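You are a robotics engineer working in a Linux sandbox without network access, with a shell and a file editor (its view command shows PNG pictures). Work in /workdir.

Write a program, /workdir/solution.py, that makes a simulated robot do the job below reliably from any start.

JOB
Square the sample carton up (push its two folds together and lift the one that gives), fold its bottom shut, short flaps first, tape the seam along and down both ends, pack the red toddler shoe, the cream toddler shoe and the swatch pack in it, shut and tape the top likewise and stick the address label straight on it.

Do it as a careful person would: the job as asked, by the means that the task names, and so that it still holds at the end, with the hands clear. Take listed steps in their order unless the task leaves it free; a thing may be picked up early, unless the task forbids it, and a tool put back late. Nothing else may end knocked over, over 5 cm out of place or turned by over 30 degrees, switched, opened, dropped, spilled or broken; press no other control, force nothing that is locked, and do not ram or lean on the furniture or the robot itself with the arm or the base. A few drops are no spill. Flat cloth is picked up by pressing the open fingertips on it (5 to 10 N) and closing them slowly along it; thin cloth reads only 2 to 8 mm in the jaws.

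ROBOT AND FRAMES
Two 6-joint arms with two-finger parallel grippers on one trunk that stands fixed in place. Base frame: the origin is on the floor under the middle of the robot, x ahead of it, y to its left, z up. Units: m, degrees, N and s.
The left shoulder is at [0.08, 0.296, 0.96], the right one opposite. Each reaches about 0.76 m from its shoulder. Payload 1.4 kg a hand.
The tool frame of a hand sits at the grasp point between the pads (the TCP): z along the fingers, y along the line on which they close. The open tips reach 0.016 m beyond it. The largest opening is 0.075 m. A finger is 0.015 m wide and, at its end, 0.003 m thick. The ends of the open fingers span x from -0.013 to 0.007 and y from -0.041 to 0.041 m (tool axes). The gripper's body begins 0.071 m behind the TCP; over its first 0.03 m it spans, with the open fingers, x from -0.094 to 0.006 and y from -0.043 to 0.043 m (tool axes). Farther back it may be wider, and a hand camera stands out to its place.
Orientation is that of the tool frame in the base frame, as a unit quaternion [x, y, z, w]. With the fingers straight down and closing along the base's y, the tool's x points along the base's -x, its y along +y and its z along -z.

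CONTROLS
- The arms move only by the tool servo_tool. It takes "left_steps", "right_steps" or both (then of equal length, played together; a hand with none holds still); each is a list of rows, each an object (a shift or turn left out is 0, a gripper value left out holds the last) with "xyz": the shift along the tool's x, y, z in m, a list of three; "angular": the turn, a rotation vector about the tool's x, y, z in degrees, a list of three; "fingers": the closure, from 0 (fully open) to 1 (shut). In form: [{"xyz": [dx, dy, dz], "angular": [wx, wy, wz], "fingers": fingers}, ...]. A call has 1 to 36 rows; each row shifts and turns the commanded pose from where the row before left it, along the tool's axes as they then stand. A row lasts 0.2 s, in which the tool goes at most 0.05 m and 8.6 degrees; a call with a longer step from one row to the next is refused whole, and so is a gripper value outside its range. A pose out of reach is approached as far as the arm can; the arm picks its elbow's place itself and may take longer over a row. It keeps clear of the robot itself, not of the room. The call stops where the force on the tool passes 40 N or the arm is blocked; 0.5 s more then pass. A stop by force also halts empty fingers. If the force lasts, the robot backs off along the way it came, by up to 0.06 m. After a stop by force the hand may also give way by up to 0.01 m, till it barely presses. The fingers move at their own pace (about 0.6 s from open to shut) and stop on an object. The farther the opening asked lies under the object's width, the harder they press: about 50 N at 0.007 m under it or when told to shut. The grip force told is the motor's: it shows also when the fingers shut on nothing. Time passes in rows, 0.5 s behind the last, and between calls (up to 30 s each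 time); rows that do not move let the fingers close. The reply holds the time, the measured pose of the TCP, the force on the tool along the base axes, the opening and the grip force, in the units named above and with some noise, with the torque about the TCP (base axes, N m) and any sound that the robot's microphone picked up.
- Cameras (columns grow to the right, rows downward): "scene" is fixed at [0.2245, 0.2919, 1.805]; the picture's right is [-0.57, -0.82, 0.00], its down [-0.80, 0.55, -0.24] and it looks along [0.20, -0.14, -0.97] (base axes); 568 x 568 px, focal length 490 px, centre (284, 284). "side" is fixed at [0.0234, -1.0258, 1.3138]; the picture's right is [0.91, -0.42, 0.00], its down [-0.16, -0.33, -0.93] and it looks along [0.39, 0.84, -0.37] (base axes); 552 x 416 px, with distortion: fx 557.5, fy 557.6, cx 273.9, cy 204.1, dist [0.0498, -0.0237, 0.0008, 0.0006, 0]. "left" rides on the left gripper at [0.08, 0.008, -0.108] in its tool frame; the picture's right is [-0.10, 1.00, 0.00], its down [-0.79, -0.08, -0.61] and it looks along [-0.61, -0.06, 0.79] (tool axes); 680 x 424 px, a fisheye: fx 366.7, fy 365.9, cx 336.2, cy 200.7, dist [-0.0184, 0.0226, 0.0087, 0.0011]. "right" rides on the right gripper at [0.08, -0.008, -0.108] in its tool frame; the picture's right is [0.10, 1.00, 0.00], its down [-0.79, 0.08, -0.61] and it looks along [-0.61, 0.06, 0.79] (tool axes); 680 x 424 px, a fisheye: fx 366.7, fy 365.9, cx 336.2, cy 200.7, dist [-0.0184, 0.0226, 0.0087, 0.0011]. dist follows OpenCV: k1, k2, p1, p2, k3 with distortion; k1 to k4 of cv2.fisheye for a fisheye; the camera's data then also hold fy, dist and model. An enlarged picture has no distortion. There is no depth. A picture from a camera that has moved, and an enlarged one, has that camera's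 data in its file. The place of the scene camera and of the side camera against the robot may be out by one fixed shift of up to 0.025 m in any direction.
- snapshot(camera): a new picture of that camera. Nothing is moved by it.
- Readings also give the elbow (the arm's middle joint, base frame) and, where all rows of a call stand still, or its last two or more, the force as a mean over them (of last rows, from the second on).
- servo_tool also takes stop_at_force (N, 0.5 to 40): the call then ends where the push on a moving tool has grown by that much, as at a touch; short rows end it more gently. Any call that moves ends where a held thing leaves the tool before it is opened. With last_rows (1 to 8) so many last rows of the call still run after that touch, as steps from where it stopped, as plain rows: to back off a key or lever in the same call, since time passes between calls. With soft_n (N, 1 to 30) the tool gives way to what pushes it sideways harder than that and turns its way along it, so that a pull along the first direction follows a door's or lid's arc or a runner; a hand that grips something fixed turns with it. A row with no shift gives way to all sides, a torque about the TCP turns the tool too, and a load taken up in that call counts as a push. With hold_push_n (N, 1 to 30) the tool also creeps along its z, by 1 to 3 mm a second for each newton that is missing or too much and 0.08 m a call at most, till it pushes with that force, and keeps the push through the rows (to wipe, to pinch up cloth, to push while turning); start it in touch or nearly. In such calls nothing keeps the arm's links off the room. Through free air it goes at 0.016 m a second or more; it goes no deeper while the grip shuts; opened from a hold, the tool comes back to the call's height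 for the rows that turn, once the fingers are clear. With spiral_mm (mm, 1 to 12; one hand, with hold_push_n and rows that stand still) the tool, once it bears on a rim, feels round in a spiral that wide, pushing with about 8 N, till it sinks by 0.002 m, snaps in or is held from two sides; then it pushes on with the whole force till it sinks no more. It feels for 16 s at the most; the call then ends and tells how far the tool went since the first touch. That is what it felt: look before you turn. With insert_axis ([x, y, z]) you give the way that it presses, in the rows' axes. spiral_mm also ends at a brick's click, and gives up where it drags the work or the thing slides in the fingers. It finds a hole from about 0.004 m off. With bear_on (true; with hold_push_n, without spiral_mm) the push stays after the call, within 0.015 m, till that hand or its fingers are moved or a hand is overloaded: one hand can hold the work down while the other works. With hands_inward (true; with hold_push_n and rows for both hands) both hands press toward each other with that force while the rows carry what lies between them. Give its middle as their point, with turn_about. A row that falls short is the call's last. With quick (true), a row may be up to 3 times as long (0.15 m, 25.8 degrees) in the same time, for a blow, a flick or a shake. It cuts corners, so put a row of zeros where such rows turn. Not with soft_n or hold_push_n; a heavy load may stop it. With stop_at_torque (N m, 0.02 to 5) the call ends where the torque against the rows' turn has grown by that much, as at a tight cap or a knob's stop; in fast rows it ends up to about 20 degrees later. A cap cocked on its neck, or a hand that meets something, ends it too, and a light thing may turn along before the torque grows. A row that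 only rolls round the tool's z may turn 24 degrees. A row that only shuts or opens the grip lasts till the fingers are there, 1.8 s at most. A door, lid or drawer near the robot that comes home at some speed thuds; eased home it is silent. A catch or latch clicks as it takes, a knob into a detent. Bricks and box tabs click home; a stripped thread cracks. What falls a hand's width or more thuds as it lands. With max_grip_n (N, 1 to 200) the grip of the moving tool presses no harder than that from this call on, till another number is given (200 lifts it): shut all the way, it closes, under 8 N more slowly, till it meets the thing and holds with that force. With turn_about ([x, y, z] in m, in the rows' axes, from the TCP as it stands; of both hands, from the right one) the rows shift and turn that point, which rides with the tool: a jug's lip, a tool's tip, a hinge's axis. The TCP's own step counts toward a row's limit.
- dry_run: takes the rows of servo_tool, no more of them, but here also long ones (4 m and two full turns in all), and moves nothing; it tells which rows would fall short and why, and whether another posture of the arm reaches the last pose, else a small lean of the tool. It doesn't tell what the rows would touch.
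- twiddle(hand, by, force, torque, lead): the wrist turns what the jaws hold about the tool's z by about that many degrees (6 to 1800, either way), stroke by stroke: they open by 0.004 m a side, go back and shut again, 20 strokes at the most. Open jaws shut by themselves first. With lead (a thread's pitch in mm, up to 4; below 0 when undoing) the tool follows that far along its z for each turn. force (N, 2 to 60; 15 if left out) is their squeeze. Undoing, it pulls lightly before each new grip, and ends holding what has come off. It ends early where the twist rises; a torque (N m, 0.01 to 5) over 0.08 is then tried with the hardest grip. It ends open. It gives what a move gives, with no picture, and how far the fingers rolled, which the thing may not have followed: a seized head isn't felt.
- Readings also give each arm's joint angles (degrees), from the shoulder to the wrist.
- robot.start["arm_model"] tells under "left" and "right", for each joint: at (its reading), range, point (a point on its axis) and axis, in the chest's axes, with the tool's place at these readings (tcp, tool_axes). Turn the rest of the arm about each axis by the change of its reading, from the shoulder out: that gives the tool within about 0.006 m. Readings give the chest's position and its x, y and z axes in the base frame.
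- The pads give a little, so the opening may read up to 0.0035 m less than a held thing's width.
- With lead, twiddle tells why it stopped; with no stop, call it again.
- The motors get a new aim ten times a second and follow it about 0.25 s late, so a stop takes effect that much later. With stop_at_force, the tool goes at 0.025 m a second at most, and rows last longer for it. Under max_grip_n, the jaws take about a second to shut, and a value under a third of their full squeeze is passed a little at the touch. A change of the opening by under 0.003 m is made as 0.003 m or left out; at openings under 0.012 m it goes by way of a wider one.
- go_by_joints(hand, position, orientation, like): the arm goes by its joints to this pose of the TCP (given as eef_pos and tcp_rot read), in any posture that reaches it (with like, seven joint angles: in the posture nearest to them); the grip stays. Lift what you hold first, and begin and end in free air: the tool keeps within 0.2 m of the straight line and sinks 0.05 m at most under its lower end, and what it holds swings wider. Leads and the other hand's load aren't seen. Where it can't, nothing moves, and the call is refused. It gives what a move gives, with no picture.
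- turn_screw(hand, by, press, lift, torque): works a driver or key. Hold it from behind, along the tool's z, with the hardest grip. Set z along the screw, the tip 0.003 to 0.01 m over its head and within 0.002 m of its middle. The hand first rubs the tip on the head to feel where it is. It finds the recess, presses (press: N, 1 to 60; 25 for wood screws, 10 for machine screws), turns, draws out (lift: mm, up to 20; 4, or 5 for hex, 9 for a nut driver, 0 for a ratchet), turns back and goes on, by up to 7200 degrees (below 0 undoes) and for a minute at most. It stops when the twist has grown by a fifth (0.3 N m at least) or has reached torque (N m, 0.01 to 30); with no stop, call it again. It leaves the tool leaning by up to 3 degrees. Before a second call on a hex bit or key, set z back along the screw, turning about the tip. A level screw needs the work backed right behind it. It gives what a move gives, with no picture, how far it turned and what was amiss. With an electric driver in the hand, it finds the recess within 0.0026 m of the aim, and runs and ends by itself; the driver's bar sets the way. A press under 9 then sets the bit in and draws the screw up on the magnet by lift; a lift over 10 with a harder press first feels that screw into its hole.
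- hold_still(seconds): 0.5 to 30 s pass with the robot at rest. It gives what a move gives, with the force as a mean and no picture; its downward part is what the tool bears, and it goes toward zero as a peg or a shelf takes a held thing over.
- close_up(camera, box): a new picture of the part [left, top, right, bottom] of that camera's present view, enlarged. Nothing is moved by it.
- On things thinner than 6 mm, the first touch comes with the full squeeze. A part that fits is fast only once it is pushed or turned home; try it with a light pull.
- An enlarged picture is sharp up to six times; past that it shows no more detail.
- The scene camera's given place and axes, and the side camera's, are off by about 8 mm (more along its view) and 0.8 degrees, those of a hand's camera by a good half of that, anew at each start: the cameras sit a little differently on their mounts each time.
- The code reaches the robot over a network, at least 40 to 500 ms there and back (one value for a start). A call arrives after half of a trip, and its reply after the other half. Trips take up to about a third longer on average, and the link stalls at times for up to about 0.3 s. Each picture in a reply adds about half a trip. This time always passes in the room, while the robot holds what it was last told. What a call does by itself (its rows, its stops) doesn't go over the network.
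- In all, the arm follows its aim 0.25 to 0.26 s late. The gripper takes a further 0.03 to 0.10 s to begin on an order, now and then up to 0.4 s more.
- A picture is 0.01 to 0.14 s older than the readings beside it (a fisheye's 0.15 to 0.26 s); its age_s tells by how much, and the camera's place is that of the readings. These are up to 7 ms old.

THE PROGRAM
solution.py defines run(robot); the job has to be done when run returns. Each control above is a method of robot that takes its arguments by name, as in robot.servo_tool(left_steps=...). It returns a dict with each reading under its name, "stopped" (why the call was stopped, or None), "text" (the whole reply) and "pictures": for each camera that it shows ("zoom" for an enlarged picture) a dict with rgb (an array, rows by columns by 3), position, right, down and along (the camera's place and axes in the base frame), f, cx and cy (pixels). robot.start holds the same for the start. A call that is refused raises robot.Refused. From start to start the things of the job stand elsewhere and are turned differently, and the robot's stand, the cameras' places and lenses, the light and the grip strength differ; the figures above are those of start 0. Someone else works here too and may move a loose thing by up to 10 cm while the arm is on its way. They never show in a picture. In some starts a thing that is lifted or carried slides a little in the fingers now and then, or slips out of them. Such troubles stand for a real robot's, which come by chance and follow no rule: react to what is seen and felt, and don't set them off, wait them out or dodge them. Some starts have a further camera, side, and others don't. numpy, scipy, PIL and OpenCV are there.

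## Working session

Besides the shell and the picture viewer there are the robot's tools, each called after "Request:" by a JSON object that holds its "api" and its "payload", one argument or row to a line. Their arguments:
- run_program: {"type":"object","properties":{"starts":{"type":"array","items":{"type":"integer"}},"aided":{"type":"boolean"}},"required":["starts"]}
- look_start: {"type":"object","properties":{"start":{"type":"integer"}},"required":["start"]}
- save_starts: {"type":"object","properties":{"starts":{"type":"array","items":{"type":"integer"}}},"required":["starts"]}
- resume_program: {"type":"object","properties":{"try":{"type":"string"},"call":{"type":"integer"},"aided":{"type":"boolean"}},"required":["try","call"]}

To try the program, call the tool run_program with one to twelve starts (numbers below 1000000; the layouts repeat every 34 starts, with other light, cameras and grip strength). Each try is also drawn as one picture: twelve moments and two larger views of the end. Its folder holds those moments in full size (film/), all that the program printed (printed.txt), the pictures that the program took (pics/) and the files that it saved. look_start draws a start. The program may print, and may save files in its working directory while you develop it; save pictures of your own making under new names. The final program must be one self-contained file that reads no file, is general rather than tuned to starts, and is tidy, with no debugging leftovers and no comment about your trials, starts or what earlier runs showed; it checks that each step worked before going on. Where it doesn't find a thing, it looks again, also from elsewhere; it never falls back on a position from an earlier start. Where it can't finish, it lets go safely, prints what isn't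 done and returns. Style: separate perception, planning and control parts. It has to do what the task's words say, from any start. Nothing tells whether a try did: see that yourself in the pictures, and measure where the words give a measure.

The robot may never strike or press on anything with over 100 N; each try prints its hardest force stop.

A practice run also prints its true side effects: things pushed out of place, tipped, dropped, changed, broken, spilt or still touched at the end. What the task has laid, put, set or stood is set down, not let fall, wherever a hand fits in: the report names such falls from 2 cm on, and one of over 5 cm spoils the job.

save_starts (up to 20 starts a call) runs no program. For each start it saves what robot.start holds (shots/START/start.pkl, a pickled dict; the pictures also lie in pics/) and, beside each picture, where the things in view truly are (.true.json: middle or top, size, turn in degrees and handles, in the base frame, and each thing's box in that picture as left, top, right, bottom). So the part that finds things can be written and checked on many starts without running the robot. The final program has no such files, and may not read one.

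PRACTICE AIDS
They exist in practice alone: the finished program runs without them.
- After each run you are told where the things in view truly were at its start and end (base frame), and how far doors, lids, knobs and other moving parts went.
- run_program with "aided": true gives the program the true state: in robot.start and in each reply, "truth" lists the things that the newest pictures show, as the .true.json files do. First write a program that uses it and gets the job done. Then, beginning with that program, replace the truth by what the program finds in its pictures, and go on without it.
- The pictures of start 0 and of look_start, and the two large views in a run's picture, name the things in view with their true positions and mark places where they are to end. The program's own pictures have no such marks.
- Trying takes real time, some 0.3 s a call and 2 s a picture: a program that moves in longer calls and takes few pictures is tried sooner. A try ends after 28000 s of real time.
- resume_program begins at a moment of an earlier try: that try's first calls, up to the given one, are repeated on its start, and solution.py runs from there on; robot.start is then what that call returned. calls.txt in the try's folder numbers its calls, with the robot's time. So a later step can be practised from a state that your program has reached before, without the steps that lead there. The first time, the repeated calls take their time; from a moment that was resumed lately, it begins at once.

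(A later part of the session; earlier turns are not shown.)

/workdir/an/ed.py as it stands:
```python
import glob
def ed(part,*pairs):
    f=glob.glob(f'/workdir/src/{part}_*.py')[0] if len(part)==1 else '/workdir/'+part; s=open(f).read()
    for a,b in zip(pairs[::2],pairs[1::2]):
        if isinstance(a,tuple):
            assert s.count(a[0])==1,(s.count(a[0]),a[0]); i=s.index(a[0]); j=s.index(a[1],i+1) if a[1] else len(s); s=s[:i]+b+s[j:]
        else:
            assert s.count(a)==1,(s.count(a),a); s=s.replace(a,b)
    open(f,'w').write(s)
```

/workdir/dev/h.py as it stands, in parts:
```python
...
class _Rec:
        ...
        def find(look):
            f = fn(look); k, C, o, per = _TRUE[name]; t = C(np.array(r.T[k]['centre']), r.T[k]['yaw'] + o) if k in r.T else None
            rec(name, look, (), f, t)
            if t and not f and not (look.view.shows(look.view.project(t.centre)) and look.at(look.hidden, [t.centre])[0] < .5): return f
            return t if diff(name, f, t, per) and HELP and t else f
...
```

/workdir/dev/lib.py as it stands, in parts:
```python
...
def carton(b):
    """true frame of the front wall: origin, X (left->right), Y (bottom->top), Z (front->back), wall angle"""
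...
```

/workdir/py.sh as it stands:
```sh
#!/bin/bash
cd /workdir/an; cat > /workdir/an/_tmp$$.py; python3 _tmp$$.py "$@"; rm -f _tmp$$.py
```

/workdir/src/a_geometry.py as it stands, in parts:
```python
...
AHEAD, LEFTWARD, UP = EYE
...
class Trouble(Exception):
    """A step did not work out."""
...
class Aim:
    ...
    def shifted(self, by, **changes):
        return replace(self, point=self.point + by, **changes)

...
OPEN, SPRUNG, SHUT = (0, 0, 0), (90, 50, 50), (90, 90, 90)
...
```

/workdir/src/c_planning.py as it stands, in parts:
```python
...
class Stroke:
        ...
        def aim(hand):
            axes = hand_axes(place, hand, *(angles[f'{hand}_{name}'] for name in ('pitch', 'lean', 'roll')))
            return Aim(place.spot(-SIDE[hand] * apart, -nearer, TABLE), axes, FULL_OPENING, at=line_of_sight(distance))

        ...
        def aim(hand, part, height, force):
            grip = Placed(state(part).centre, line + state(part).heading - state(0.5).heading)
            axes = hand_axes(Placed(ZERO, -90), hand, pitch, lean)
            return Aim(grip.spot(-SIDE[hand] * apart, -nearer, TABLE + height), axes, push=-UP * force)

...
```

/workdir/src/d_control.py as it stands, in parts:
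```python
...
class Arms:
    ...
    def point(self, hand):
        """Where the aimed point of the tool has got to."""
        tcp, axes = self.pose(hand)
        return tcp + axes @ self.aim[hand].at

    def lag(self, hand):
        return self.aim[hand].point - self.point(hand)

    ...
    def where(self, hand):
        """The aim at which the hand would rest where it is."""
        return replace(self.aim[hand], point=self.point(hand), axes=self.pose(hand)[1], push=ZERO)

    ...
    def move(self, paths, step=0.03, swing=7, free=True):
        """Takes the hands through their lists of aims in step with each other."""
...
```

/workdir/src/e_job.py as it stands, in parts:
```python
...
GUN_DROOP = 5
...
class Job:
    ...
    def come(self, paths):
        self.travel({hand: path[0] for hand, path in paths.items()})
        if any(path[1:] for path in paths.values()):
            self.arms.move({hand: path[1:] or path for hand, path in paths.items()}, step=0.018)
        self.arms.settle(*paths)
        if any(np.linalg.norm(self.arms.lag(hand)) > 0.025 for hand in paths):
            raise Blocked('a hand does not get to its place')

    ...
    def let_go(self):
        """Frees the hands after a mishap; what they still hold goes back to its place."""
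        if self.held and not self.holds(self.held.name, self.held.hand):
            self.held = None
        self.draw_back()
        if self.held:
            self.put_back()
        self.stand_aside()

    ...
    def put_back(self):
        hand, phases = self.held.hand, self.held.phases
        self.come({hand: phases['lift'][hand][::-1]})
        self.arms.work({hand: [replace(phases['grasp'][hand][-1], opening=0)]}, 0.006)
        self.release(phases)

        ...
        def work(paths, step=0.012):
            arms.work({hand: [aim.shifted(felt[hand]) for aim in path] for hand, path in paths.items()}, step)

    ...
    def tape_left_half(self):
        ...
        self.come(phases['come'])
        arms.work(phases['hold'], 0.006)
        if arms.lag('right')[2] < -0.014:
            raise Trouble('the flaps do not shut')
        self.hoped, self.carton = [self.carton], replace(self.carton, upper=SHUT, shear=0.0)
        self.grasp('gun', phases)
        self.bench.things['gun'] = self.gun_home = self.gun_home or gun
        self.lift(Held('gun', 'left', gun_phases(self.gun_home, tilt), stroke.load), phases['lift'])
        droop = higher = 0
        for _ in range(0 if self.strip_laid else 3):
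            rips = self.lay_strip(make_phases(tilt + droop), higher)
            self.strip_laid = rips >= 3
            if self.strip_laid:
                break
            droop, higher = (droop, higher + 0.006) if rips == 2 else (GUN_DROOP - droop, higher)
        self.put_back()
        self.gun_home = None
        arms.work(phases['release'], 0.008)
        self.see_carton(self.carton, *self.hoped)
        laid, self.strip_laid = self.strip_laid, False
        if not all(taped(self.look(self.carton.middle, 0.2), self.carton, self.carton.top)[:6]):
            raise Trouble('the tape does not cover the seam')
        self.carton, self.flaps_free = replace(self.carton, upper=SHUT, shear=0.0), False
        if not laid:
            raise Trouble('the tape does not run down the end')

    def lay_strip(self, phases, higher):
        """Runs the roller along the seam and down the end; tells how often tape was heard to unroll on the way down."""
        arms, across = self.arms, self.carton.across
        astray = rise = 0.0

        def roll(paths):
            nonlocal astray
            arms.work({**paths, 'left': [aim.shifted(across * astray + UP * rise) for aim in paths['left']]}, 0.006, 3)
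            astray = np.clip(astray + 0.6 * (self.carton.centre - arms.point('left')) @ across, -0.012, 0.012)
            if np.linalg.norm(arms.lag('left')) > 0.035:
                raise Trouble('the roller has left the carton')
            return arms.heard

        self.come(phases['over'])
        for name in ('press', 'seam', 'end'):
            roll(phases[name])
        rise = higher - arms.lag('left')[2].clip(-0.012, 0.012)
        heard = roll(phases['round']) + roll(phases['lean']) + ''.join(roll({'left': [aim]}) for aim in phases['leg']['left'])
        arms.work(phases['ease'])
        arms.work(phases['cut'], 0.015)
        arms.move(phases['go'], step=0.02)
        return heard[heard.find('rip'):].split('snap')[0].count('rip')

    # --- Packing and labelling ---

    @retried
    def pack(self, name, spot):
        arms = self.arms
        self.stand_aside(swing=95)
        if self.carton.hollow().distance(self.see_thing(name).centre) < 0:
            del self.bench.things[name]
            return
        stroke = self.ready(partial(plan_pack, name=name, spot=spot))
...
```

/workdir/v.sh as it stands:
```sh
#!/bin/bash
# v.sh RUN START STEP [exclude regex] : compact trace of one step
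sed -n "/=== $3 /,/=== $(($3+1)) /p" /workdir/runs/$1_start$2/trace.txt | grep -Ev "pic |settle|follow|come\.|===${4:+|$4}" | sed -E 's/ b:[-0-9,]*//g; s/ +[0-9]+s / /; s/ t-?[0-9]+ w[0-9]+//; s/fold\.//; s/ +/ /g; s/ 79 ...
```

Request:
{"api": "run_program", "payload": {
  "starts": [77,78,79,80,81,82,84,85],
  "aided": true
}}

```text
start 77: the program ran to its end; ended at 1485 s after 526 calls; force stops 0; side effects: none; picture: runs/059_start77/film.png
truly, at the start (base frame, m): toddler shoe middle [0.387, 0.256, 0.762], turned -6.0 degrees; sample carton inside top [0.429, -0.037, 0.828], turned -111.0 degrees; toddler shoe middle [0.562, 0.296, 0.763], turned -11.0 degrees; swatch pack middle [0.367, 0.369, 0.752], turned -173.0 degrees; address label middle [0.35, -0.445, 0.815], turned -98.0 degrees; label feeder middle [0.376, -0.448, 0.777], turned -98.0 degrees; sample carton left bottom flap middle [0.399, 0.012, 0.749], turned to 0.0 degrees (shut 90.0, open 0.0); red tape gun middle [0.465, 0.132, 0.769], turned 8.0 degrees; sample carton front bottom flap middle [0.383, -0.019, 0.742], turned to 0.0 degrees (shut 90.0, open 0.0); sample carton left wall middle [0.483, -0.02, 0.749], turned to 2.0 degrees (shut 90.0, open 0.0); sample carton right wall middle [0.397, -0.244, 0.745], turned to 2.0 degrees (shut 90.0, open 0.0); sample carton right bottom flap middle [0.313, -0.212, 0.745], turned to -0.0 degrees (shut 90.0, open 0.0); sample carton back wall middle [0.41, -0.211, 0.752], turned to 178.0 degrees (shut 90.0, open 0.0); sample carton back bottom flap middle [0.322, -0.178, 0.752], turned to 0.0 degrees (shut 90.0, open 0.0); sample carton right top flap middle [0.481, -0.276, 0.745], turned to -0.0 degrees (shut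 90.0, open 0.0); sample carton left top flap middle [0.567, -0.052, 0.749], turned to 0.0 degrees (shut 90.0, open 0.0)
truly, at the end (base frame, m): sample carton middle [0.342, -0.101, 0.792], turned 56.0 degrees; toddler shoe middle [0.41, -0.093, 0.768], turned 54.0 degrees; sample carton inside top [0.413, -0.15, 0.748], turned 56.0 degrees; toddler shoe middle [0.465, -0.128, 0.769], turned 55.0 degrees; swatch pack middle [0.368, -0.217, 0.76], turned 59.0 degrees; address label middle [0.376, -0.13, 0.845], turned -32.0 degrees; label feeder middle [0.376, -0.448, 0.777], turned -98.0 degrees; sample carton left wall middle [0.345, -0.251, 0.792], turned to 89.8 degrees (shut 90.0, open 0.0); sample carton left top flap middle [0.369, -0.215, 0.839], turned to 89.9 degrees (shut 90.0, open 0.0); cream jar middle [0.284, -0.837, 0.763], turned -92.0 degrees
truly, parts that move: sample carton left bottom flap turns from 90 (shut) to 0 (open) degrees: 0 at the start, 0 to 154 on the way, 89.7 at the end; sample carton front bottom flap turns from 90 (shut) to 0 (open) degrees: 0 at the start, 0 to 90.9 on the way, 90 at the end; sample carton left wall turns from 90 (shut) to 0 (open) degrees: 2 at the start, 2 to 135 on the way, 89.8 at the end; sample carton right wall turns from 90 (shut) to 0 (open) degrees: 2 at the start, 2 to 135 on the way, 89.8 at the end; sample carton right bottom flap turns from 90 (shut) to 0 (open) degrees: -0 at the start, -0 to 164 on the way, 89.7 at the end; sample carton back wall turns from 90 (shut) to 0 (open) degrees: 178 at the start, 45 to 178 on the way, 90.2 at the end; sample carton back bottom flap turns from 90 (shut) to 0 (open) degrees: 0 at the start, -6.8 to 90.9 on the way, 90 at the end; sample carton right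 top flap turns from 90 (shut) to 0 (open) degrees: -0 at the start, -0 to 113.7 on the way, 89.9 at the end
Trying again: the fingers missed the cream shoe.
done 1484.1

start 78: the program ran to its end; ended at 1206 s after 399 calls; force stops 0; side effects: none; picture: runs/059_start78/film.png
truly, at the start (base frame, m): toddler shoe middle [0.318, 0.299, 0.762], turned 175.0 degrees; sample carton inside top [0.302, -0.075, 0.828], turned -97.0 degrees; toddler shoe middle [0.48, 0.311, 0.763], turned 55.0 degrees; swatch pack middle [0.625, 0.227, 0.752], turned 16.0 degrees; address label middle [0.284, -0.442, 0.815], turned -93.0 degrees; sample carton left wall middle [0.35, -0.045, 0.749], turned to 2.0 degrees (shut 90.0, open 0.0); sample carton left bottom flap middle [0.261, -0.035, 0.749], turned to 0.0 degrees (shut 90.0, open 0.0); sample carton front bottom flap middle [0.253, -0.07, 0.742], turned to 0.0 degrees (shut 90.0, open 0.0); sample carton back wall middle [0.327, -0.249, 0.752], turned to 178.0 degrees (shut 90.0, open 0.0); sample carton left top flap middle [0.439, -0.056, 0.749], turned to 0.0 degrees (shut 90.0, open 0.0); sample carton back bottom flap middle [0.234, -0.238, 0.752], turned to 0.0 degrees (shut 90.0, open 0.0); sample carton front top flap middle [0.439, -0.091, 0.742], turned to 0.0 degrees (shut 90.0, open 0.0); sample carton right wall middle [0.323, -0.284, 0.745], turned to 2.0 degrees (shut 90.0, open 0.0); sample carton back top flap middle [0.42, -0.26, 0.752], turned to 0.0 degrees (shut 90.0, open 0.0); sample carton right bottom flap middle [0.233, -0.274, 0.745], turned to -0.0 degrees (shut 90.0, open 0.0); red tape gun middle [0.408, 0.106, 0.769], turned 4.0 degrees
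truly, at the end (base frame, m): sample carton middle [0.312, -0.134, 0.876], turned -93.0 degrees; toddler shoe middle [0.318, 0.299, 0.762], turned 175.0 degrees; sample carton inside top [0.398, -0.139, 0.921], turned -93.0 degrees; toddler shoe middle [0.48, 0.311, 0.763], turned 55.0 degrees; swatch pack middle [0.625, 0.227, 0.752], turned 16.0 degrees; address label middle [0.284, -0.442, 0.815], turned -93.0 degrees; label feeder middle [0.31, -0.443, 0.777], turned -93.0 degrees; sample carton right wall middle [0.392, -0.259, 0.876], turned to 91.0 degrees (shut 90.0, open 0.0); sample carton right bottom flap middle [0.393, -0.216, 0.916], turned to 99.2 degrees (shut 90.0, open 0.0); sample carton right top flap middle [0.392, -0.259, 0.787], turned to -0.0 degrees (shut 90.0, open 0.0); sample carton front bottom flap middle [0.355, -0.137, 0.927], turned to 90.6 degrees (shut 90.0, open 0.0); sample carton back bottom flap middle [0.442, -0.138, 0.927], turned to 90.6 degrees (shut 90.0, open 0.0); cream jar middle [0.154, -0.846, 0.763], turned -96.0 degrees; sample carton front top flap middle [0.311, -0.134, 0.783], turned to -0.3 degrees (shut 90.0, open 0.0)
truly, parts that move: sample carton left wall turns from 90 (shut) to 0 (open) degrees: 2 at the start, 2 to 135 on the way, 91 at the end; sample carton left bottom flap turns from 90 (shut) to 0 (open) degrees: 0 at the start, 0 to 151.7 on the way, 97.8 at the end; sample carton front bottom flap turns from 90 (shut) to 0 (open) degrees: 0 at the start, 0 to 90.7 on the way, 90.6 at the end; sample carton back wall turns from 90 (shut) to 0 (open) degrees: 178 at the start, 45 to 178 on the way, 89 at the end; sample carton left top flap turns from 90 (shut) to 0 (open) degrees: 0 at the start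, 0 to 0 on the way, -0 at the end; sample carton back bottom flap turns from 90 (shut) to 0 (open) degrees: 0 at the start, -6.4 to 90.6 on the way, 90.6 at the end; sample carton front top flap turns from 90 (shut) to 0 (open) degrees: 0 at the start, -7.7 to 2.1 on the way, -0.3 at the end; sample carton right wall turns from 90 (shut) to 0 (open) degrees: 2 at the start, 2 to 135 on the way, 91 at the end
Trying again: the roller has left the carton.
Trying again: a long flap stands up again.
Trying again: a flap does not go down.
Trying again: a flap does not go down.
Trying again: a flap does not go down.
Trying again: a long flap stands up again.
Trying again: a flap does not go down.
Trying again: a long flap stands up again.
Trying again: a flap does not go down.
Trying again: a long flap stands up again.
Trying again: a flap does not go down.
Trying again: a long flap stands up again.
FAILED 5 tape the bottom Trouble('a long flap stands up again')

start 79: the program ran to its end; ended at 1566 s after 539 calls; force stops 0; side effects: none; picture: runs/059_start79/film.png
truly, at the start (base frame, m): toddler shoe middle [0.376, 0.325, 0.762], turned -4.0 degrees; sample carton inside top [0.426, -0.021, 0.828], turned -99.0 degrees; toddler shoe middle [0.399, 0.449, 0.763], turned 105.0 degrees; swatch pack middle [0.597, 0.436, 0.752], turned 135.0 degrees; address label middle [0.497, -0.405, 0.815], turned -115.0 degrees; label feeder middle [0.521, -0.416, 0.777], turned -115.0 degrees; sample carton right bottom flap middle [0.35, -0.217, 0.745], turned to -0.0 degrees (shut 90.0, open 0.0); sample carton back bottom flap middle [0.352, -0.182, 0.752], turned to 0.0 degrees (shut 90.0, open 0.0); red tape gun middle [0.468, 0.16, 0.769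], turned 14.0 degrees; sample carton left bottom flap middle [0.387, 0.02, 0.749], turned to 0.0 degrees (shut 90.0, open 0.0); sample carton back wall middle [0.444, -0.196, 0.752], turned to 178.0 degrees (shut 90.0, open 0.0); sample carton front bottom flap middle [0.378, -0.014, 0.742], turned to 0.0 degrees (shut 90.0, open 0.0); sample carton left wall middle [0.476, 0.006, 0.749], turned to 2.0 degrees (shut 90.0, open 0.0); sample carton back top flap middle [0.537, -0.21, 0.752], turned to 0.0 degrees (shut 90.0, open 0.0); sample carton left top flap middle [0.565, -0.007, 0.749], turned to 0.0 degrees (shut 90.0, open 0.0); cream jar middle [0.301, -0.808, 0.763], turned -92.0 degrees
truly, at the end (base frame, m): sample carton middle [0.415, -0.09, 0.792], turned 74.0 degrees; toddler shoe middle [0.479, -0.067, 0.768], turned 73.0 degrees; sample carton inside top [0.498, -0.114, 0.748], turned 74.0 degrees; toddler shoe middle [0.537, -0.092, 0.768], turned -110.0 degrees; swatch pack middle [0.48, -0.185, 0.76], turned 76.0 degrees; address label middle [0.462, -0.101, 0.846], turned -18.0 degrees; cream jar middle [0.301, -0.808, 0.763], turned -92.0 degrees; label feeder middle [0.521, -0.416, 0.777], turned -115.0 degrees
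truly, parts that move: sample carton right bottom flap turns from 90 (shut) to 0 (open) degrees: -0 at the start, -0 to 161.6 on the way, 89.7 at the end; sample carton back bottom flap turns from 90 (shut) to 0 (open) degrees: 0 at the start, -5.7 to 90.7 on the way, 90 at the end; sample carton left bottom flap turns from 90 (shut) to 0 (open) degrees: 0 at the start, 0 to 151.6 on the way, 89.7 at the end; sample carton back wall turns from 90 (shut) to 0 (open) degrees: 178 at the start, 45 to 178 on the way, 90.6 at the end; sample carton front bottom flap turns from 90 (shut) to 0 (open) degrees: 0 at the start, 0 to 90.7 on the way, 90 at the end; sample carton left wall turns from 90 (shut) to 0 (open) degrees: 2 at the start, 2 to 135 on the way, 89.4 at the end; sample carton back top flap turns from 90 (shut) to 0 (open) degrees: 0 at the start, -2.3 to 90.3 on the way, 90.2 at the end; sample carton left top flap turns from 90 (shut) to 0 (open) degrees: 0 at the start, -2.2 to 115.5 on the way, 89.9 at the end
done 1564.9

start 80: the program ran to its end; ended at 1459 s after 507 calls; force stops 0; side effects: none; picture: runs/059_start80/film.png
truly, at the start (base frame, m): sample carton middle [0.399, -0.018, 0.742], turned -79.0 degrees; toddler shoe middle [0.435, 0.33, 0.762], turned 5.0 degrees; sample carton inside top [0.356, -0.027, 0.828], turned -79.0 degrees; toddler shoe middle [0.308, 0.409, 0.763], turned 174.0 degrees; swatch pack middle [0.657, 0.311, 0.752], turned 22.0 degrees; address label middle [0.512, -0.409, 0.815], turned -92.0 degrees; red tape gun middle [0.428, 0.179, 0.769], turned 13.0 degrees; sample carton left wall middle [0.393, 0.016, 0.749], turned to 2.0 degrees (shut 90.0, open 0.0); sample carton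 left bottom flap middle [0.304, -0.001, 0.749], turned to 0.0 degrees (shut 90.0, open 0.0); sample carton right bottom flap middle [0.35, -0.237, 0.745], turned to -0.0 degrees (shut 90.0, open 0.0); sample carton left top flap middle [0.481, 0.033, 0.749], turned to 0.0 degrees (shut 90.0, open 0.0); label feeder middle [0.538, -0.41, 0.777], turned -92.0 degrees; sample carton back bottom flap middle [0.34, -0.203, 0.752], turned to 0.0 degrees (shut 90.0, open 0.0); sample carton front bottom flap middle [0.307, -0.036, 0.742], turned to 0.0 degrees (shut 90.0, open 0.0); sample carton front top flap middle [0.492, -0.001, 0.742], turned to 0.0 degrees (shut 90.0, open 0.0); sample carton back wall middle [0.432, -0.185, 0.752], turned to 178.0 degrees (shut 90.0, open 0.0)
truly, at the end (base frame, m): sample carton middle [0.321, -0.109, 0.792], turned 54.0 degrees; toddler shoe middle [0.384, -0.104, 0.768], turned 50.0 degrees; sample carton inside top [0.391, -0.159, 0.748], turned 54.0 degrees; toddler shoe middle [0.441, -0.145, 0.768], turned -127.0 degrees; swatch pack middle [0.346, -0.218, 0.76], turned -112.0 degrees; address label middle [0.357, -0.137, 0.845], turned -34.0 degrees; sample carton left wall middle [0.321, -0.258, 0.792], turned to 89.3 degrees (shut 90.0, open 0.0); sample carton left top flap middle [0.346, -0.222, 0.839], turned to 89.9 degrees (shut 90.0, open 0.0); cream jar middle [0.333, -0.801, 0.763], turned -87.0 degrees
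truly, parts that move: sample carton left wall turns from 90 (shut) to 0 (open) degrees: 2 at the start, 2 to 135 on the way, 89.3 at the end; sample carton left bottom flap turns from 90 (shut) to 0 (open) degrees: 0 at the start, 0 to 156.4 on the way, 89.7 at the end; sample carton right bottom flap turns from 90 (shut) to 0 (open) degrees: -0 at the start, -0 to 162.8 on the way, 89.7 at the end; sample carton left top flap turns from 90 (shut) to 0 (open) degrees: 0 at the start, -2.1 to 115.2 on the way, 89.9 at the end; sample carton back bottom flap turns from 90 (shut) to 0 (open) degrees: 0 at the start, -4.3 to 90.8 on the way, 90 at the end; sample carton front bottom flap turns from 90 (shut) to 0 (open) degrees: 0 at the start, 0 to 90.9 on the way, 90 at the end; sample carton front top flap turns from 90 (shut) to 0 (open) degrees: 0 at the start, 0 to 90.3 on the way, 90 at the end; sample carton back wall turns from 90 (shut) to 0 (open) degrees: 178 at the start, 45 to 178 on the way, 90.7 at the end
Trying again: the fingers missed the cream shoe.
done 1457.6

start 81: the program ran to its end; ended at 1479 s after 542 calls; force stops 0; side effects: none; picture: runs/059_start81/film.png
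truly, at the start (base frame, m): toddler shoe middle [0.313, 0.384, 0.762], turned 2.0 degrees; sample carton inside top [0.308, 0.058, 0.828], turned -89.0 degrees; toddler shoe middle [0.294, 0.517, 0.763], turned -63.0 degrees; swatch pack middle [0.494, 0.479, 0.752], turned 136.0 degrees; address label middle [0.526, -0.34, 0.815], turned -114.0 degrees; sample carton back bottom flap middle [0.262, -0.112, 0.752], turned to 0.0 degrees (shut 90.0, open 0.0); sample carton front bottom flap middle [0.259, 0.058, 0.742], turned to 0.0 degrees (shut 90.0, open 0.0); sample carton back wall middle [0.356, -0.111, 0.752], turned to 178.0 degrees (shut 90.0, open 0.0); sample carton left bottom flap middle [0.263, 0.093, 0.749], turned to 0.0 degrees (shut 90.0, open 0.0); sample carton right bottom flap middle [0.266, -0.147, 0.745], turned to -0.0 degrees (shut 90.0, open 0.0); red tape gun middle [0.422, 0.231, 0.769], turned 12.0 degrees; sample carton left wall middle [0.353, 0.094, 0.749], turned to 2.0 degrees (shut 90.0, open 0.0); sample carton right wall middle [0.356, -0.146, 0.745], turned to 2.0 degrees (shut 90.0, open 0.0); sample carton back top flap middle [0.449, -0.109, 0.752], turned to 0.0 degrees (shut 90.0, open 0.0); sample carton front top flap middle [0.447, 0.061, 0.742], turned to 0.0 degrees (shut 90.0, open 0.0); sample carton left top flap middle [0.442, 0.096, 0.749], turned to 0.0 degrees (shut 90.0, open 0.0)
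truly, at the end (base frame, m): sample carton middle [0.365, -0.088, 0.792], turned 60.0 degrees; toddler shoe middle [0.433, -0.072, 0.768], turned 59.0 degrees; sample carton inside top [0.44, -0.131, 0.748], turned 60.0 degrees; toddler shoe middle [0.485, -0.115, 0.768], turned -114.0 degrees; swatch pack middle [0.402, -0.205, 0.76], turned 59.0 degrees; address label middle [0.41, -0.116, 0.845], turned -31.0 degrees; cream jar middle [0.304, -0.747, 0.763], turned -88.0 degrees; sample carton left wall middle [0.379, -0.237, 0.792], turned to 90.6 degrees (shut 90.0, open 0.0); sample carton left top flap middle [0.4, -0.2, 0.839], turned to 89.9 degrees (shut 90.0, open 0.0); buffing brush middle [0.382, -0.78, 0.761], turned -84.0 degrees; cream jar middle [0.306, -0.827, 0.763], turned -88.0 degrees
truly, parts that move: sample carton back bottom flap turns from 90 (shut) to 0 (open) degrees: 0 at the start, -6.6 to 90.6 on the way, 90 at the end; sample carton front bottom flap turns from 90 (shut) to 0 (open) degrees: 0 at the start, 0 to 90.7 on the way, 90 at the end; sample carton back wall turns from 90 (shut) to 0 (open) degrees: 178 at the start, 45 to 178 on the way, 89.4 at the end; sample carton left bottom flap turns from 90 (shut) to 0 (open) degrees: 0 at the start, -0.1 to 150.7 on the way, 89.7 at the end; sample carton right bottom flap turns from 90 (shut) to 0 (open) degrees: -0 at the start, -0 to 164.4 on the way, 89.7 at the end; sample carton left wall turns from 90 (shut) to 0 (open) degrees: 2 at the start, 2 to 135 on the way, 90.6 at the end; sample carton right wall turns from 90 (shut) to 0 (open) degrees: 2 at the start, 2 to 135 on the way, 90.6 at the end; sample carton back top flap turns from 90 (shut) to 0 (open) degrees: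 0 at the start, -2.3 to 90.3 on the way, 90.2 at the end
done 1478.7

start 82: the program ran to its end; ended at 1685 s after 611 calls; force stops 0; side effects: none; picture: runs/059_start82/film.png
truly, at the start (base frame, m): toddler shoe middle [0.439, 0.289, 0.762], turned -5.0 degrees; sample carton inside top [0.427, -0.017, 0.828], turned -97.0 degrees; toddler shoe middle [0.571, 0.35, 0.763], turned 166.0 degrees; swatch pack middle [0.427, 0.465, 0.752], turned 52.0 degrees; address label middle [0.39, -0.406, 0.815], turned -97.0 degrees; label feeder middle [0.415, -0.409, 0.777], turned -97.0 degrees; sample carton right bottom flap middle [0.358, -0.215, 0.745], turned to -0.0 degrees (shut 90.0, open 0.0); sample carton back bottom flap middle [0.358, -0.18, 0.752], turned to 0.0 degrees (shut 90.0, open 0.0); sample carton back wall middle [0.451, -0.191, 0.752], turned to 178.0 degrees (shut 90.0, open 0.0); sample carton back top flap middle [0.544, -0.203, 0.752], turned to 0.0 degrees (shut 90.0, open 0.0); cream jar middle [0.246, -0.786, 0.763], turned -97.0 degrees; buffing brush middle [0.318, -0.83, 0.761], turned -93.0 degrees
truly, at the end (base frame, m): sample carton middle [0.386, -0.071, 0.792], turned 74.0 degrees; toddler shoe middle [0.444, -0.052, 0.768], turned 68.0 degrees; sample carton inside top [0.469, -0.095, 0.748], turned 74.0 degrees; toddler shoe middle [0.5, -0.08, 0.768], turned -118.0 degrees; swatch pack middle [0.449, -0.176, 0.76], turned -107.0 degrees; address label middle [0.432, -0.084, 0.846], turned -15.0 degrees; label feeder middle [0.416, -0.409, 0.777], turned -97.0 degrees; cream jar middle [0.246, -0.786, 0.763], turned -97.0 degrees; buffing brush middle [0.318, -0.83, 0.761], turned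 -93.0 degrees; cream jar middle [0.236, -0.865, 0.763], turned -97.0 degrees
truly, parts that move: sample carton right bottom flap turns from 90 (shut) to 0 (open) degrees: -0 at the start, -0 to 158.7 on the way, 89.7 at the end; sample carton back bottom flap turns from 90 (shut) to 0 (open) degrees: 0 at the start, -3.8 to 90.6 on the way, 90 at the end; sample carton back wall turns from 90 (shut) to 0 (open) degrees: 178 at the start, 45 to 178 on the way, 89.3 at the end; sample carton back top flap turns from 90 (shut) to 0 (open) degrees: 0 at the start, -2.5 to 90.3 on the way, 90.2 at the end; sample carton left bottom flap turns from 90 (shut) to 0 (open) degrees: 0 at the start, 0 to 161.3 on the way, 89.7 at the end; sample carton front bottom flap turns from 90 (shut) to 0 (open) degrees: 0 at the start, 0 to 90.6 on the way, 90 at the end; sample carton left wall turns from 90 (shut) to 0 (open) degrees: 2 at the start, 2 to 135 on the way, 90.7 at the end; sample carton left top flap turns from 90 (shut) to 0 (open) degrees: 0 at the start, -1.6 to 110.6 on the way, 89.9 at the end
Trying again: the fold did not give.
Trying again: a long flap stands up again.
Trying again: the fingers do not get round the swatch pack.
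Trying again: the fingers missed the red shoe.
Trying again: the fingers missed the red shoe.
Trying again: the fingers missed the red shoe.
done 1684.1

start 84: the program ran to its end; ended at 1419 s after 526 calls; force stops 0; side effects: none; picture: runs/059_start84/film.png
truly, at the start (base frame, m): sample carton middle [0.426, -0.048, 0.742], turned -88.0 degrees; toddler shoe middle [0.346, 0.286, 0.762], turned 3.0 degrees; sample carton inside top [0.381, -0.049, 0.828], turned -88.0 degrees; toddler shoe middle [0.28, 0.42, 0.763], turned 75.0 degrees; swatch pack middle [0.546, 0.348, 0.752], turned -28.0 degrees; address label middle [0.436, -0.432, 0.815], turned -95.0 degrees; red tape gun middle [0.432, 0.157, 0.769], turned 11.0 degrees; label feeder middle [0.462, -0.435, 0.777], turned -95.0 degrees; sample carton left bottom flap middle [0.335, -0.015, 0.749], turned to 0.0 degrees (shut 90.0, open 0.0); sample carton left wall middle [0.425, -0.012, 0.749], turned to 2.0 degrees (shut 90.0, open 0.0); sample carton right bottom flap middle [0.342, -0.255, 0.745], turned to -0.0 degrees (shut 90.0, open 0.0); sample carton back bottom flap middle [0.337, -0.22, 0.752], turned to 0.0 degrees (shut 90.0, open 0.0); sample carton front bottom flap middle [0.332, -0.05, 0.742], turned to 0.0 degrees (shut 90.0, open 0.0); sample carton right wall middle [0.431, -0.253, 0.745], turned to 2.0 degrees (shut 90.0, open 0.0); sample carton left top flap middle [0.515, -0.01, 0.749], turned to 0.0 degrees (shut 90.0, open 0.0); sample carton back wall middle [0.43, -0.217, 0.752], turned to 178.0 degrees (shut 90.0, open 0.0)
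truly, at the end (base frame, m): sample carton middle [0.323, -0.098, 0.792], turned 64.0 degrees; toddler shoe middle [0.386, -0.081, 0.768], turned 58.0 degrees; sample carton inside top [0.401, -0.136, 0.748], turned 64.0 degrees; toddler shoe middle [0.444, -0.109, 0.769], turned 61.0 degrees; swatch pack middle [0.37, -0.208, 0.76], turned -113.0 degrees; address label middle [0.364, -0.118, 0.846], turned -25.0 degrees; label feeder middle [0.462, -0.435, 0.777], turned -95.0 degrees; sample carton left wall middle [0.349, -0.243, 0.792], turned to 88.0 degrees (shut 90.0, open 0.0); sample carton left top flap middle [0.367, -0.203, 0.839], turned to 89.9 degrees (shut 90.0, open 0.0); cream jar middle [0.304, -0.805, 0.763], turned -89.0 degrees
truly, parts that move: sample carton left bottom flap turns from 90 (shut) to 0 (open) degrees: 0 at the start, 0 to 153.5 on the way, 89.7 at the end; sample carton left wall turns from 90 (shut) to 0 (open) degrees: 2 at the start, 2 to 135 on the way, 88 at the end; sample carton right bottom flap turns from 90 (shut) to 0 (open) degrees: -0 at the start, -0 to 163.7 on the way, 89.7 at the end; sample carton back bottom flap turns from 90 (shut) to 0 (open) degrees: 0 at the start, -5.5 to 90.6 on the way, 90 at the end; sample carton front bottom flap turns from 90 (shut) to 0 (open) degrees: 0 at the start, 0 to 90.6 on the way, 90 at the end; sample carton right wall turns from 90 (shut) to 0 (open) degrees: 2 at the start, 2 to 135 on the way, 88 at the end; sample carton left top flap turns from 90 (shut) to 0 (open) degrees: 0 at the start, -1 to 114.6 on the way, 89.9 at the end; sample carton back wall turns from 90 (shut) to 0 (open) degrees: 178 at the start, 45 to 178 on the way, 92 at the end
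done 1418.5

start 85: the program ran to its end; ended at 978 s after 383 calls; force stops 0; side effects: none; picture: runs/059_start85/film.png
truly, at the start (base frame, m): sample carton middle [0.408, -0.026, 0.742], turned -86.0 degrees; toddler shoe middle [0.495, 0.313, 0.762], turned -1.0 degrees; sample carton inside top [0.363, -0.029, 0.828], turned -86.0 degrees; toddler shoe middle [0.446, 0.435, 0.763], turned 82.0 degrees; swatch pack middle [0.62, 0.401, 0.752], turned 119.0 degrees; address label middle [0.393, -0.402, 0.815], turned -88.0 degrees; label feeder middle [0.419, -0.401, 0.777], turned -88.0 degrees; sample carton right bottom flap middle [0.334, -0.237, 0.745], turned to -0.0 degrees (shut 90.0, open 0.0); sample carton back bottom flap middle [0.327, -0.203, 0.752], turned to 0.0 degrees (shut 90.0, open 0.0); sample carton back wall middle [0.421, -0.195, 0.752], turned to 178.0 degrees (shut 90.0, open 0.0); sample carton back top flap middle [0.514, -0.188, 0.752], turned to 0.0 degrees (shut 90.0, open 0.0); cream jar middle [0.338, -0.776, 0.763], turned -92.0 degrees; sample carton front bottom flap middle [0.314, -0.033, 0.742], turned to 0.0 degrees (shut 90.0, open 0.0)
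truly, at the end (base frame, m): sample carton middle [0.483, -0.11, 0.792], turned -106.0 degrees; toddler shoe middle [0.37, -0.127, 0.768], turned -114.0 degrees; sample carton inside top [0.399, -0.086, 0.748], turned -106.0 degrees; toddler shoe middle [0.331, -0.101, 0.768], turned 71.0 degrees; swatch pack middle [0.36, 0.004, 0.76], turned -106.0 degrees; address label middle [0.393, -0.402, 0.815], turned -88.0 degrees; sample carton front top flap middle [0.482, -0.11, 0.886], turned to 0.9 degrees (shut 90.0, open 0.0); sample carton right top flap middle [0.377, -0.164, 0.855], turned to 68.2 degrees (shut 90.0, open 0.0); sample carton left top flap middle [0.421, -0.006, 0.855], turned to 68.2 degrees (shut 90.0, open 0.0); sample carton back top flap middle [0.316, -0.06, 0.886], turned to -0.8 degrees (shut 90.0, open 0.0); sample carton left wall middle [0.433, 0.032, 0.792], turned to 90.7 degrees (shut 90.0, open 0.0); sample carton right wall middle [0.366, -0.202, 0.792], turned to 90.7 degrees (shut 90.0, open 0.0); sample carton right bottom flap middle [0.378, -0.161, 0.746], turned to 89.8 degrees (shut 90.0, open 0.0); sample carton front bottom flap middle [0.441, -0.098, 0.742], turned to 90.1 degrees (shut 90.0, open 0.0); sample carton back wall middle [0.316, -0.06, 0.792], turned to 89.3 degrees (shut 90.0, open 0.0); sample carton left bottom flap middle [0.421, -0.009, 0.746], turned to 89.8 degrees (shut 90.0, open 0.0)
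truly, parts that move: sample carton right bottom flap turns from 90 (shut) to 0 (open) degrees: -0 at the start, -0 to 163.6 on the way, 89.8 at the end; sample carton back bottom flap turns from 90 (shut) to 0 (open) degrees: 0 at the start, -4.2 to 90.5 on the way, 90.2 at the end; sample carton back wall turns from 90 (shut) to 0 (open) degrees: 178 at the start, 45 to 178 on the way, 89.3 at the end; sample carton back top flap turns from 90 (shut) to 0 (open) degrees: 0 at the start, -5.4 to 0.8 on the way, -0.8 at the end; sample carton front bottom flap turns from 90 (shut) to 0 (open) degrees: 0 at the start, -0.2 to 90.6 on the way, 90.1 at the end; sample carton left bottom flap turns from 90 (shut) to 0 (open) degrees: 0 at the start, 0 to 153.8 on the way, 89.8 at the end; sample carton left wall turns from 90 (shut) to 0 (open) degrees: 2 at the start, 2 to 135 on the way, 90.7 at the end; sample carton left top flap turns from 90 (shut) to 0 (open) degrees: 0 at the start, 0 to 114.8 on the way, 68.2 at the end
Trying again: a flap does not go down.
FAILED 13 fold the long top flaps Blocked('what the fingers held has left them')
```

```bash
cd /workdir; W=130 ./v.sh 059 85 13 | head -24; sed -n '/=== 5 /,$p' runs/059_start78/trace.txt | grep -v "settle\|follow" | sed -E 's/ t:[-0-9,]*//; s/ +/ /g; s/ t-?[0-9]+ w[0-9]+//; s/ [0-9]+s / /' | sed -n '2,30p' | cut -c1-120
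```

```text
 PLAN strain 0.73
379 push_flaps.straddle l[-9 -13 -4] r[-8 7 -5] c[409 -30] h-78 t:68,89,-4,0 
380 push_flaps.straddle l[-1 -5 -1]f4 r[-22 7 -27]f4 c[393 -39 795] h-80 t:69,78,9,-5 
!! Trying again: a flap does not go down.
381 draw_back.let_go l[-1 2 -4] r[10 -6 -3] c[385 -44 812] h-81 t:70,79,9,-1 
TROUBLE what the fingers held has left them
!! FAILED 13 fold the long top flaps Blocked('what the fingers held has left them')
 pic 121 close_up scene
 SEE gun [421 111] 7.7 err [8 -2] 0.7 
 PLAN strain 0.04
123 come.tape_left_half r[1 0 0] c[378 -126 876] h-98 b:92,99,53,53 
124 tape_left_half.HOLD r[-2 0 -1]f15 c[379 -126 876] h-98 b:92,99,90,90 
126 come.grasp l[0 0 1] c[379 -126 876] h-97 b:92,99,90,90 
127 grasp.GRASP l[0 -1 1] c[379 -126 876] h-97 b:92,99,90,90 
128 grip left 0.000 -> 0.0218 ('red tape gun', True, 'in tool', '[-45 17 14]', 'at', '[413 112 769]', 7.0, 0)
130 lift.take2.tape_left_half.LIFT l[-4 -1 0] c[379 -126 876] h-97 b:92,99,90,90 H[-44 18 15] 
132 come.lay_strip l[0 -2 -1] c[379 -126 876] h-97 b:92,99,90,90 H[-58 18 12] 
133 roll.lay_strip.PRESS l[-2 -4 6]f10 c[379 -126 876] h-97 b:94,99,90,90 H[-56 22 11] rip
134 roll.lay_strip.SEAM l[5 -1 6]f10 c[379 -126 876] h-97 b:94,99,90,90 H[-58 23 12] rip rip
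135 roll.lay_strip.END l[5 -1 6]f10 c[379 -126 876] h-97 b:94,99,90,90 H[-57 22 11] rip rip
136 roll.lay_strip.END l[-5 -2 -6] c[379 -126 876] h-98 b:94,99,90,90 H[-57 18 13] rip
137 roll.lay_strip.END l[34 37 -30]f8 r[-2 -3 0]f17 c[380 -126 876] h-97 b:94,99,90,90 H[-56 18 14] rip snap
!! Trying again: the roller has left the carton.
138 draw_back.let_go.tape l[-1 0 -8] r[-1 0 1] c[380 -126 876] h-97 b:94,99,90,90 H[-59 19 13] 
140 come.put_back l[-1 -1 -1] c[380 -126 876] h-97 b:94,99,90,90 H[-45 17 15] 
141 put_back l[3 2 0] c[380 -126 876] h-97 b:94,99,90,90 H[-46 17 14] 
142 grip left 0.055 -> 0.0548 ('red tape gun', True, 'in tool', '[-50 16 11]', 'at', '[410 108 769]', 8.0, 0)
143 release l[2 -2 6] c[380 -126 876] h-97 b:94,99,90,90 
 pic 145 close_up scene
 SEE carton 0.2s [389 -128] -97.8 err [9 -2] 0.3 
 pic 146 close_up scene
 pic 147 close_up scene
 pic 148 close_up scene
 SEE carton 1.4s NONE 
 pic 150 close_up scene
 SEE carton 0.6s [387 -126] -98.4 err [7 0] -0.5 shear 1 
```

```bash
cd /workdir/an && python3 legs.py 059 a | sort -t: -k2,2n -k3,3n | cut -c4-70 | awk '{print $1,$4,$7,$8,$9,$10,$11,$12,"|",$13,$14,$15,$16,$17}'; cd ..; sed -n '/=== 12 /,$p' runs/059_start85/trace.txt | sed -E 's/ b:[-0-9,]*//; s/ +/ /g; s/ t-?[0-9]+ w[0-9]+//; s/ [0-9]+s / /' | grep -v pic | sed -n '8,15p' | cut -c1-120; grep CAL runs/059_start85/trace.txt; for s in 77 79 80 81 82 84; do W=130 ./v.sh 059 $s 13 | sed -n '2,3p' | cut -d' ' -f3- | tr '\n' '|'; echo; done
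```

```text
[65.7658        |     
77:124 -2/0,0 5/3,2 z-12 r rr rr . | r r . r .
77:186 -11/0,0 -6/2,2 z-6 r r rr . | r . r r .
77:420 -3/-2,0 0/1,2 z-15 r rr rr r | . r . r Sr
77:476 -1/0,-1 3/3,1 z-18 r rr rr . | r r . r Sr
79:138 3/-1,-1 8/0,1 z-4 r rr rr . | r . r . r
79:203 -9/-2,-1 -5/0,1 z-4 r rr rr . | r . r r .
79:429 -4/-3,-2 0/0,0 z-16 r rr rr . | r r . r Sr
79:490 0/-3,-2 5/0,0 z-11 r rr rr . | r . r r Sr
80:115 0/0,0 4/0,2 z-10 r rr rr . | r r . r .
80:180 -5/0,0 0/1,1 z-14 r rr rr . | r r . r .
80:399 0/0,0 3/0,0 z-19 r rr rr r | r r r Sr r
80:452 8/1,0 10/2,0 z-15 r rr rr . | r r . rSr r
81:146 -1/0,0 4/2,1 z-9 r rr rr . | r r . r .
81:211 -9/0,0 -4/2,1 z-13 r rr rr . | r r . r .
81:433 3/0,0 7/3,1 z-16 r rr rr . | r r . r Sr
81:491 1/0,0 6/3,1 z-15 r rr rr . | r r . r Sr
82:143 5/-3,-1 9/-1,-1 z-18 r rr rr . | r r . r .
82:206 3/-2,-1 3/0,-1 z-15 r rr rr . | r r . r .
82:496 5/-3,-1 9/0,-1 z-10 r rr rr . | r . r r Sr
82:560 8/-2,-1 14/0,-1 z-11 r rr rr . | r r . r Sr
84:123 3/-1,0 9/0,0 z-11 r rr rr . | r r . r .
84:187 2/0,0 7/0,1 z-11 r rr rr . | r . r r .
84:406 0/0,0 5/0,0 z-11 r rr rr . | r r . r Sr
84:474 4/0,-1 7/1,0 z-13 r r rr . | r r . r Sr
85:141 -3/0,0 2/2,2 z-9 r rr rr . | r . r r .
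85:205 -6/-1,0 -1/0,2 z-11 r rr rr . | r r . r .
365 handle.GO l[0 1 -1] r[3 1 4] c[399 -11 792] h-71 t:1,0,1,0 
 SEE carton 0.2s [394 -16] -70.2 err [-5 -5] 1.7 
 PLAN strain 0.08
367 follow.travel.come l[1 -1 0] r[0 1 2] c[399 -11 792] h-71 t:1,0,1,0 
368 come.push_flaps.fold l[0 2 0] r[0 -2 3] c[399 -11 792] h-71 t:1,0,1,0 
369 settle.come.push_flaps r[0 1 1] c[399 -11 792] h-71 t:1,0,1,0 
370 push_flaps.fold.WORK l[10 -8 3]f4 r[-6 10 -3]f4 c[399 -11 792] h-71 t:114,114,0,0 
372 fold.EASE l[-1 1 0] r[1 1 0] c[399 -11 792] h-71 t:68,68,0,0 
   CAL 0.93 [-6 1 -23] {'left': (array([ 0.1,  0.2, -0.3, -1. , -0.4, -1.6]), '[-2 0 0]'), 'right': (array([-0.1, -0.2,  0.2,  0.7,  1.2, -1.4]), '[4 0 1]')} None
l[-2 -3 4] r[-1 5 2] c[379 -90] h-82 t:97,96,2,-1 |l[-1 -6 7]f4 r[0 3 5]f4 c[365 -88] h-83 t:99,100,56,-1 |
l[1 -5 7] r[-2 6 2] c[402 -39] h-72 t:100,96,1,-1 |l[1 -7 9]f4 r[-3 3 6]f4 c[392 -40] h-72 t:101,100,57,-1 |
l[1 -4 5] r[0 3 4] c[348 -83] h-76 t:98,96,1,0 |l[0 -7 7]f4 r[-1 3 6]f4 c[335 -83] h-77 t:101,101,56,0 |
l[-1 -4 3] r[-1 4 6] c[379 -41] h-72 t:98,101,1,0 |l[-2 -8 6]f4 r[0 2 5]f4 c[366 -42] h-72 t:101,98,56,0 |
l[-1 -4 6] r[-4 7 1] c[434 -46] h-81 t:100,95,1,0 |l[3 -4 3]f4 r[-6 6 5]f4 c[424 -47] h-82 t:96,96,56,0 |
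l[1 -5 7] r[-2 4 1] c[360 -57] h-77 t:100,99,1,0 |l[2 -6 7]f4 r[-1 3 3]f4 c[347 -57] h-78 t:101,99,56,0 |
```

```bash
cd /workdir && ./py.sh <<'E'
from ed import ed
ed('e', ("""        droop = higher = 0
""", """        self.put_back()
        self.gun_home = None"""), """        droop = higher = 0
        for _ in range(0 if self.strip_laid else 3):
            rips = self.lay_strip(make_phases(tilt + droop), higher)
            if rips is None:
                higher -= 0.009
            elif rips < 2:
                droop = GUN_DROOP - droop
            elif rips == 2:
                higher += 0.006
            else:
                self.strip_laid = True
                break
""", ("""    def lay_strip(""", """    # --- Packing and labelling"""), '''    def lay_strip(self, phases, higher):
        """Runs the roller along the seam and down the end.

        Tells how often tape was heard to unroll on the way down, or None if the roller met the end too high and ran back over it.
        """
        arms, across = self.arms, self.carton.across
        astray = rise = 0.0

        def roll(paths, most_lag=0.035):
            nonlocal astray
            arms.work({**paths, 'left': [aim.shifted(across * astray + UP * rise) for aim in paths['left']]}, 0.006, 3)
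            astray = np.clip(astray + 0.6 * (self.carton.centre - arms.point('left')) @ across, -0.012, 0.012)
            if np.linalg.norm(arms.lag('left')) > most_lag:
                raise Trouble('the roller has left the carton')
            return arms.heard

        self.come(phases['over'])
        self.flaps_free &= sum(roll(phases[name]).count('rip') for name in ('press', 'seam', 'end')) < 2
        rise = higher - arms.lag('left')[2].clip(-0.012, 0.012)
        heard = roll(phases['round']) + roll(phases['lean'], math.inf)
        overrun = np.linalg.norm(arms.lag('left')) > 0.03
        if overrun:
            arms.work({'left': [arms.where('left')]})
            roll(phases['round'])
        else:
            heard += ''.join(roll({'left': [aim]}) for aim in phases['leg']['left'])
        arms.work(phases['ease'])
        arms.work(phases['cut'], 0.015)
        arms.move(phases['go'], step=0.02)
        return None if overrun else heard[heard.find('rip'):].split('snap')[0].count('rip')

''', "self.carton, self.flaps_free = replace(self.carton, upper=SHUT, shear=0.0), False", "self.carton = replace(self.carton, upper=SHUT, shear=0.0)")
E
sed -n '/=== 12 /,$p' runs/059_start85/trace.txt | sed -E 's/ b:[-0-9,]*//; s/ +/ /g; s/ t-?[0-9]+ w[0-9]+//; s/ [0-9]+s / /' | sed -n '18,28p' | cut -c1-120; grep -E "SEE (carton|gun|red|cream|swatch)" runs/059_start85/trace.txt | grep -o "err.*" | cut -c5-18 | tr '\n' ' '; grep " grip left 0.000" runs/059_start85/trace.txt | cut -c1-100; for s in 77 79 80 81 82 84; do sed -n '/=== 12 /,/=== 13 /p' runs/059_start$s/trace.txt | grep SEE | tail -1;  sed -n '/=== 13 /,$p' runs/059_start$s/trace.txt | grep -m1 PLAN; done
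```

```text
 pic 374 close_up scene
 SEE carton 0.1s [395 -16] -70.5 err [-4 -5] 1.4 
=== 13 fold the long top flaps (call 374, real 937s)
 PLAN strain 0.73
375 follow.travel.come l[0 0 1] r[3 -2 5] c[399 -11 792] h-71 t:68,68,0,0 
376 come.push_flaps.straddle l[0 -3 4] r[-1 -2 -3] c[400 -12 792] h-72 t:68,68,0,0 
377 settle.come.push_flaps l[0 -2 3] r[0 1 -1] c[400 -13 792] h-72 t:68,68,0,0 
378 settle.come.push_flaps l[0 -1 2] c[401 -13 792] h-72 t:68,68,0,0 
379 push_flaps.straddle l[-9 -13 -4] r[-8 7 -5] c[409 -30 792] h-78 t:68,89,-4,0 
380 push_flaps.straddle l[-1 -5 -1]f4 r[-22 7 -27]f4 c[393 -39 795] h-80 t:69,78,9,-5 
!! Trying again: a flap does not go down.
[1 -1] -0.2   [-1 -3] -0.8   [-1 -4] 2.9   [3 0] -0.2   [-2 -4] -0.3 s [-4 -5] 0.5 sh [-4 -4] -0.2 s [-4 -4] -0.6 s [-4 -4] -1.2 s [-2 -4] -0.5 s [2 -2] 0.2   [-2 -5] -0.7 s [-3 -4] -0.8 s [-3 -6] -0.5   [-3 -3] -2.1   [-1 -3] -1.7   [2 -2] 0.3   [-3 -2] -0.7   [-3 -2] -0.2   [-3 -5] 1.6   [4 0] -0.5   [-3 -6] 1.5   [-4 -2] -0.2   [-5 -6] 0.8   [-5 -5] 1.1   [0 -3] -1.2   [-4 -5] 1.7   [-1 -4] 2.8   [-5 -5] 1.7   [-4 -5] 1.4    77 grip left 0.000 -> 0.0032 ('address label', True, 'in tool', '[-164 -116 293]', 'at', '[393 -402
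135 grip left 0.000 -> 0.0216 ('red tape gun', True, 'in tool', '[-48 18 21]', 'at', '[519 187 769]'
198 grip left 0.000 -> 0.0216 ('red tape gun', True, 'in tool', '[-49 21 22]', 'at', '[518 188 769]'
253 grip left 0.000 -> 0.0480 ('swatch pack', True, 'in tool', '[-7 -3 12]', 'at', '[620 400 752]', 
312 grip left 0.000 -> 0.0352 ('red shoe', True, 'in tool', '[-2 4 7]', 'at', '[495 315 762]', -2.0,
339 grip left 0.000 -> 0.0352 ('cream shoe', True, 'in tool', '[22 -3 1]', 'at', '[442 435 763]', 78
   SEE carton 0.1s [364 -92] -82.6 err [-15 -2] -0.1  BAD
   PLAN strain 0.68
   SEE carton 0.1s [398 -38] -72.4 err [-4 2] 0.5  
   PLAN strain 0.68
   SEE carton 0.1s [347 -79] -76.1 err [0 3] 0.4  
   PLAN strain 0.74
   SEE carton 0.1s [376 -42] -71.8   
   PLAN strain 0.70
   SEE carton 0.1s [444 -46] -81.8   
   PLAN strain 0.51
   SEE carton 0.1s [365 -52] -77.3 err [6 5] 0.2  
   PLAN strain 0.70
```

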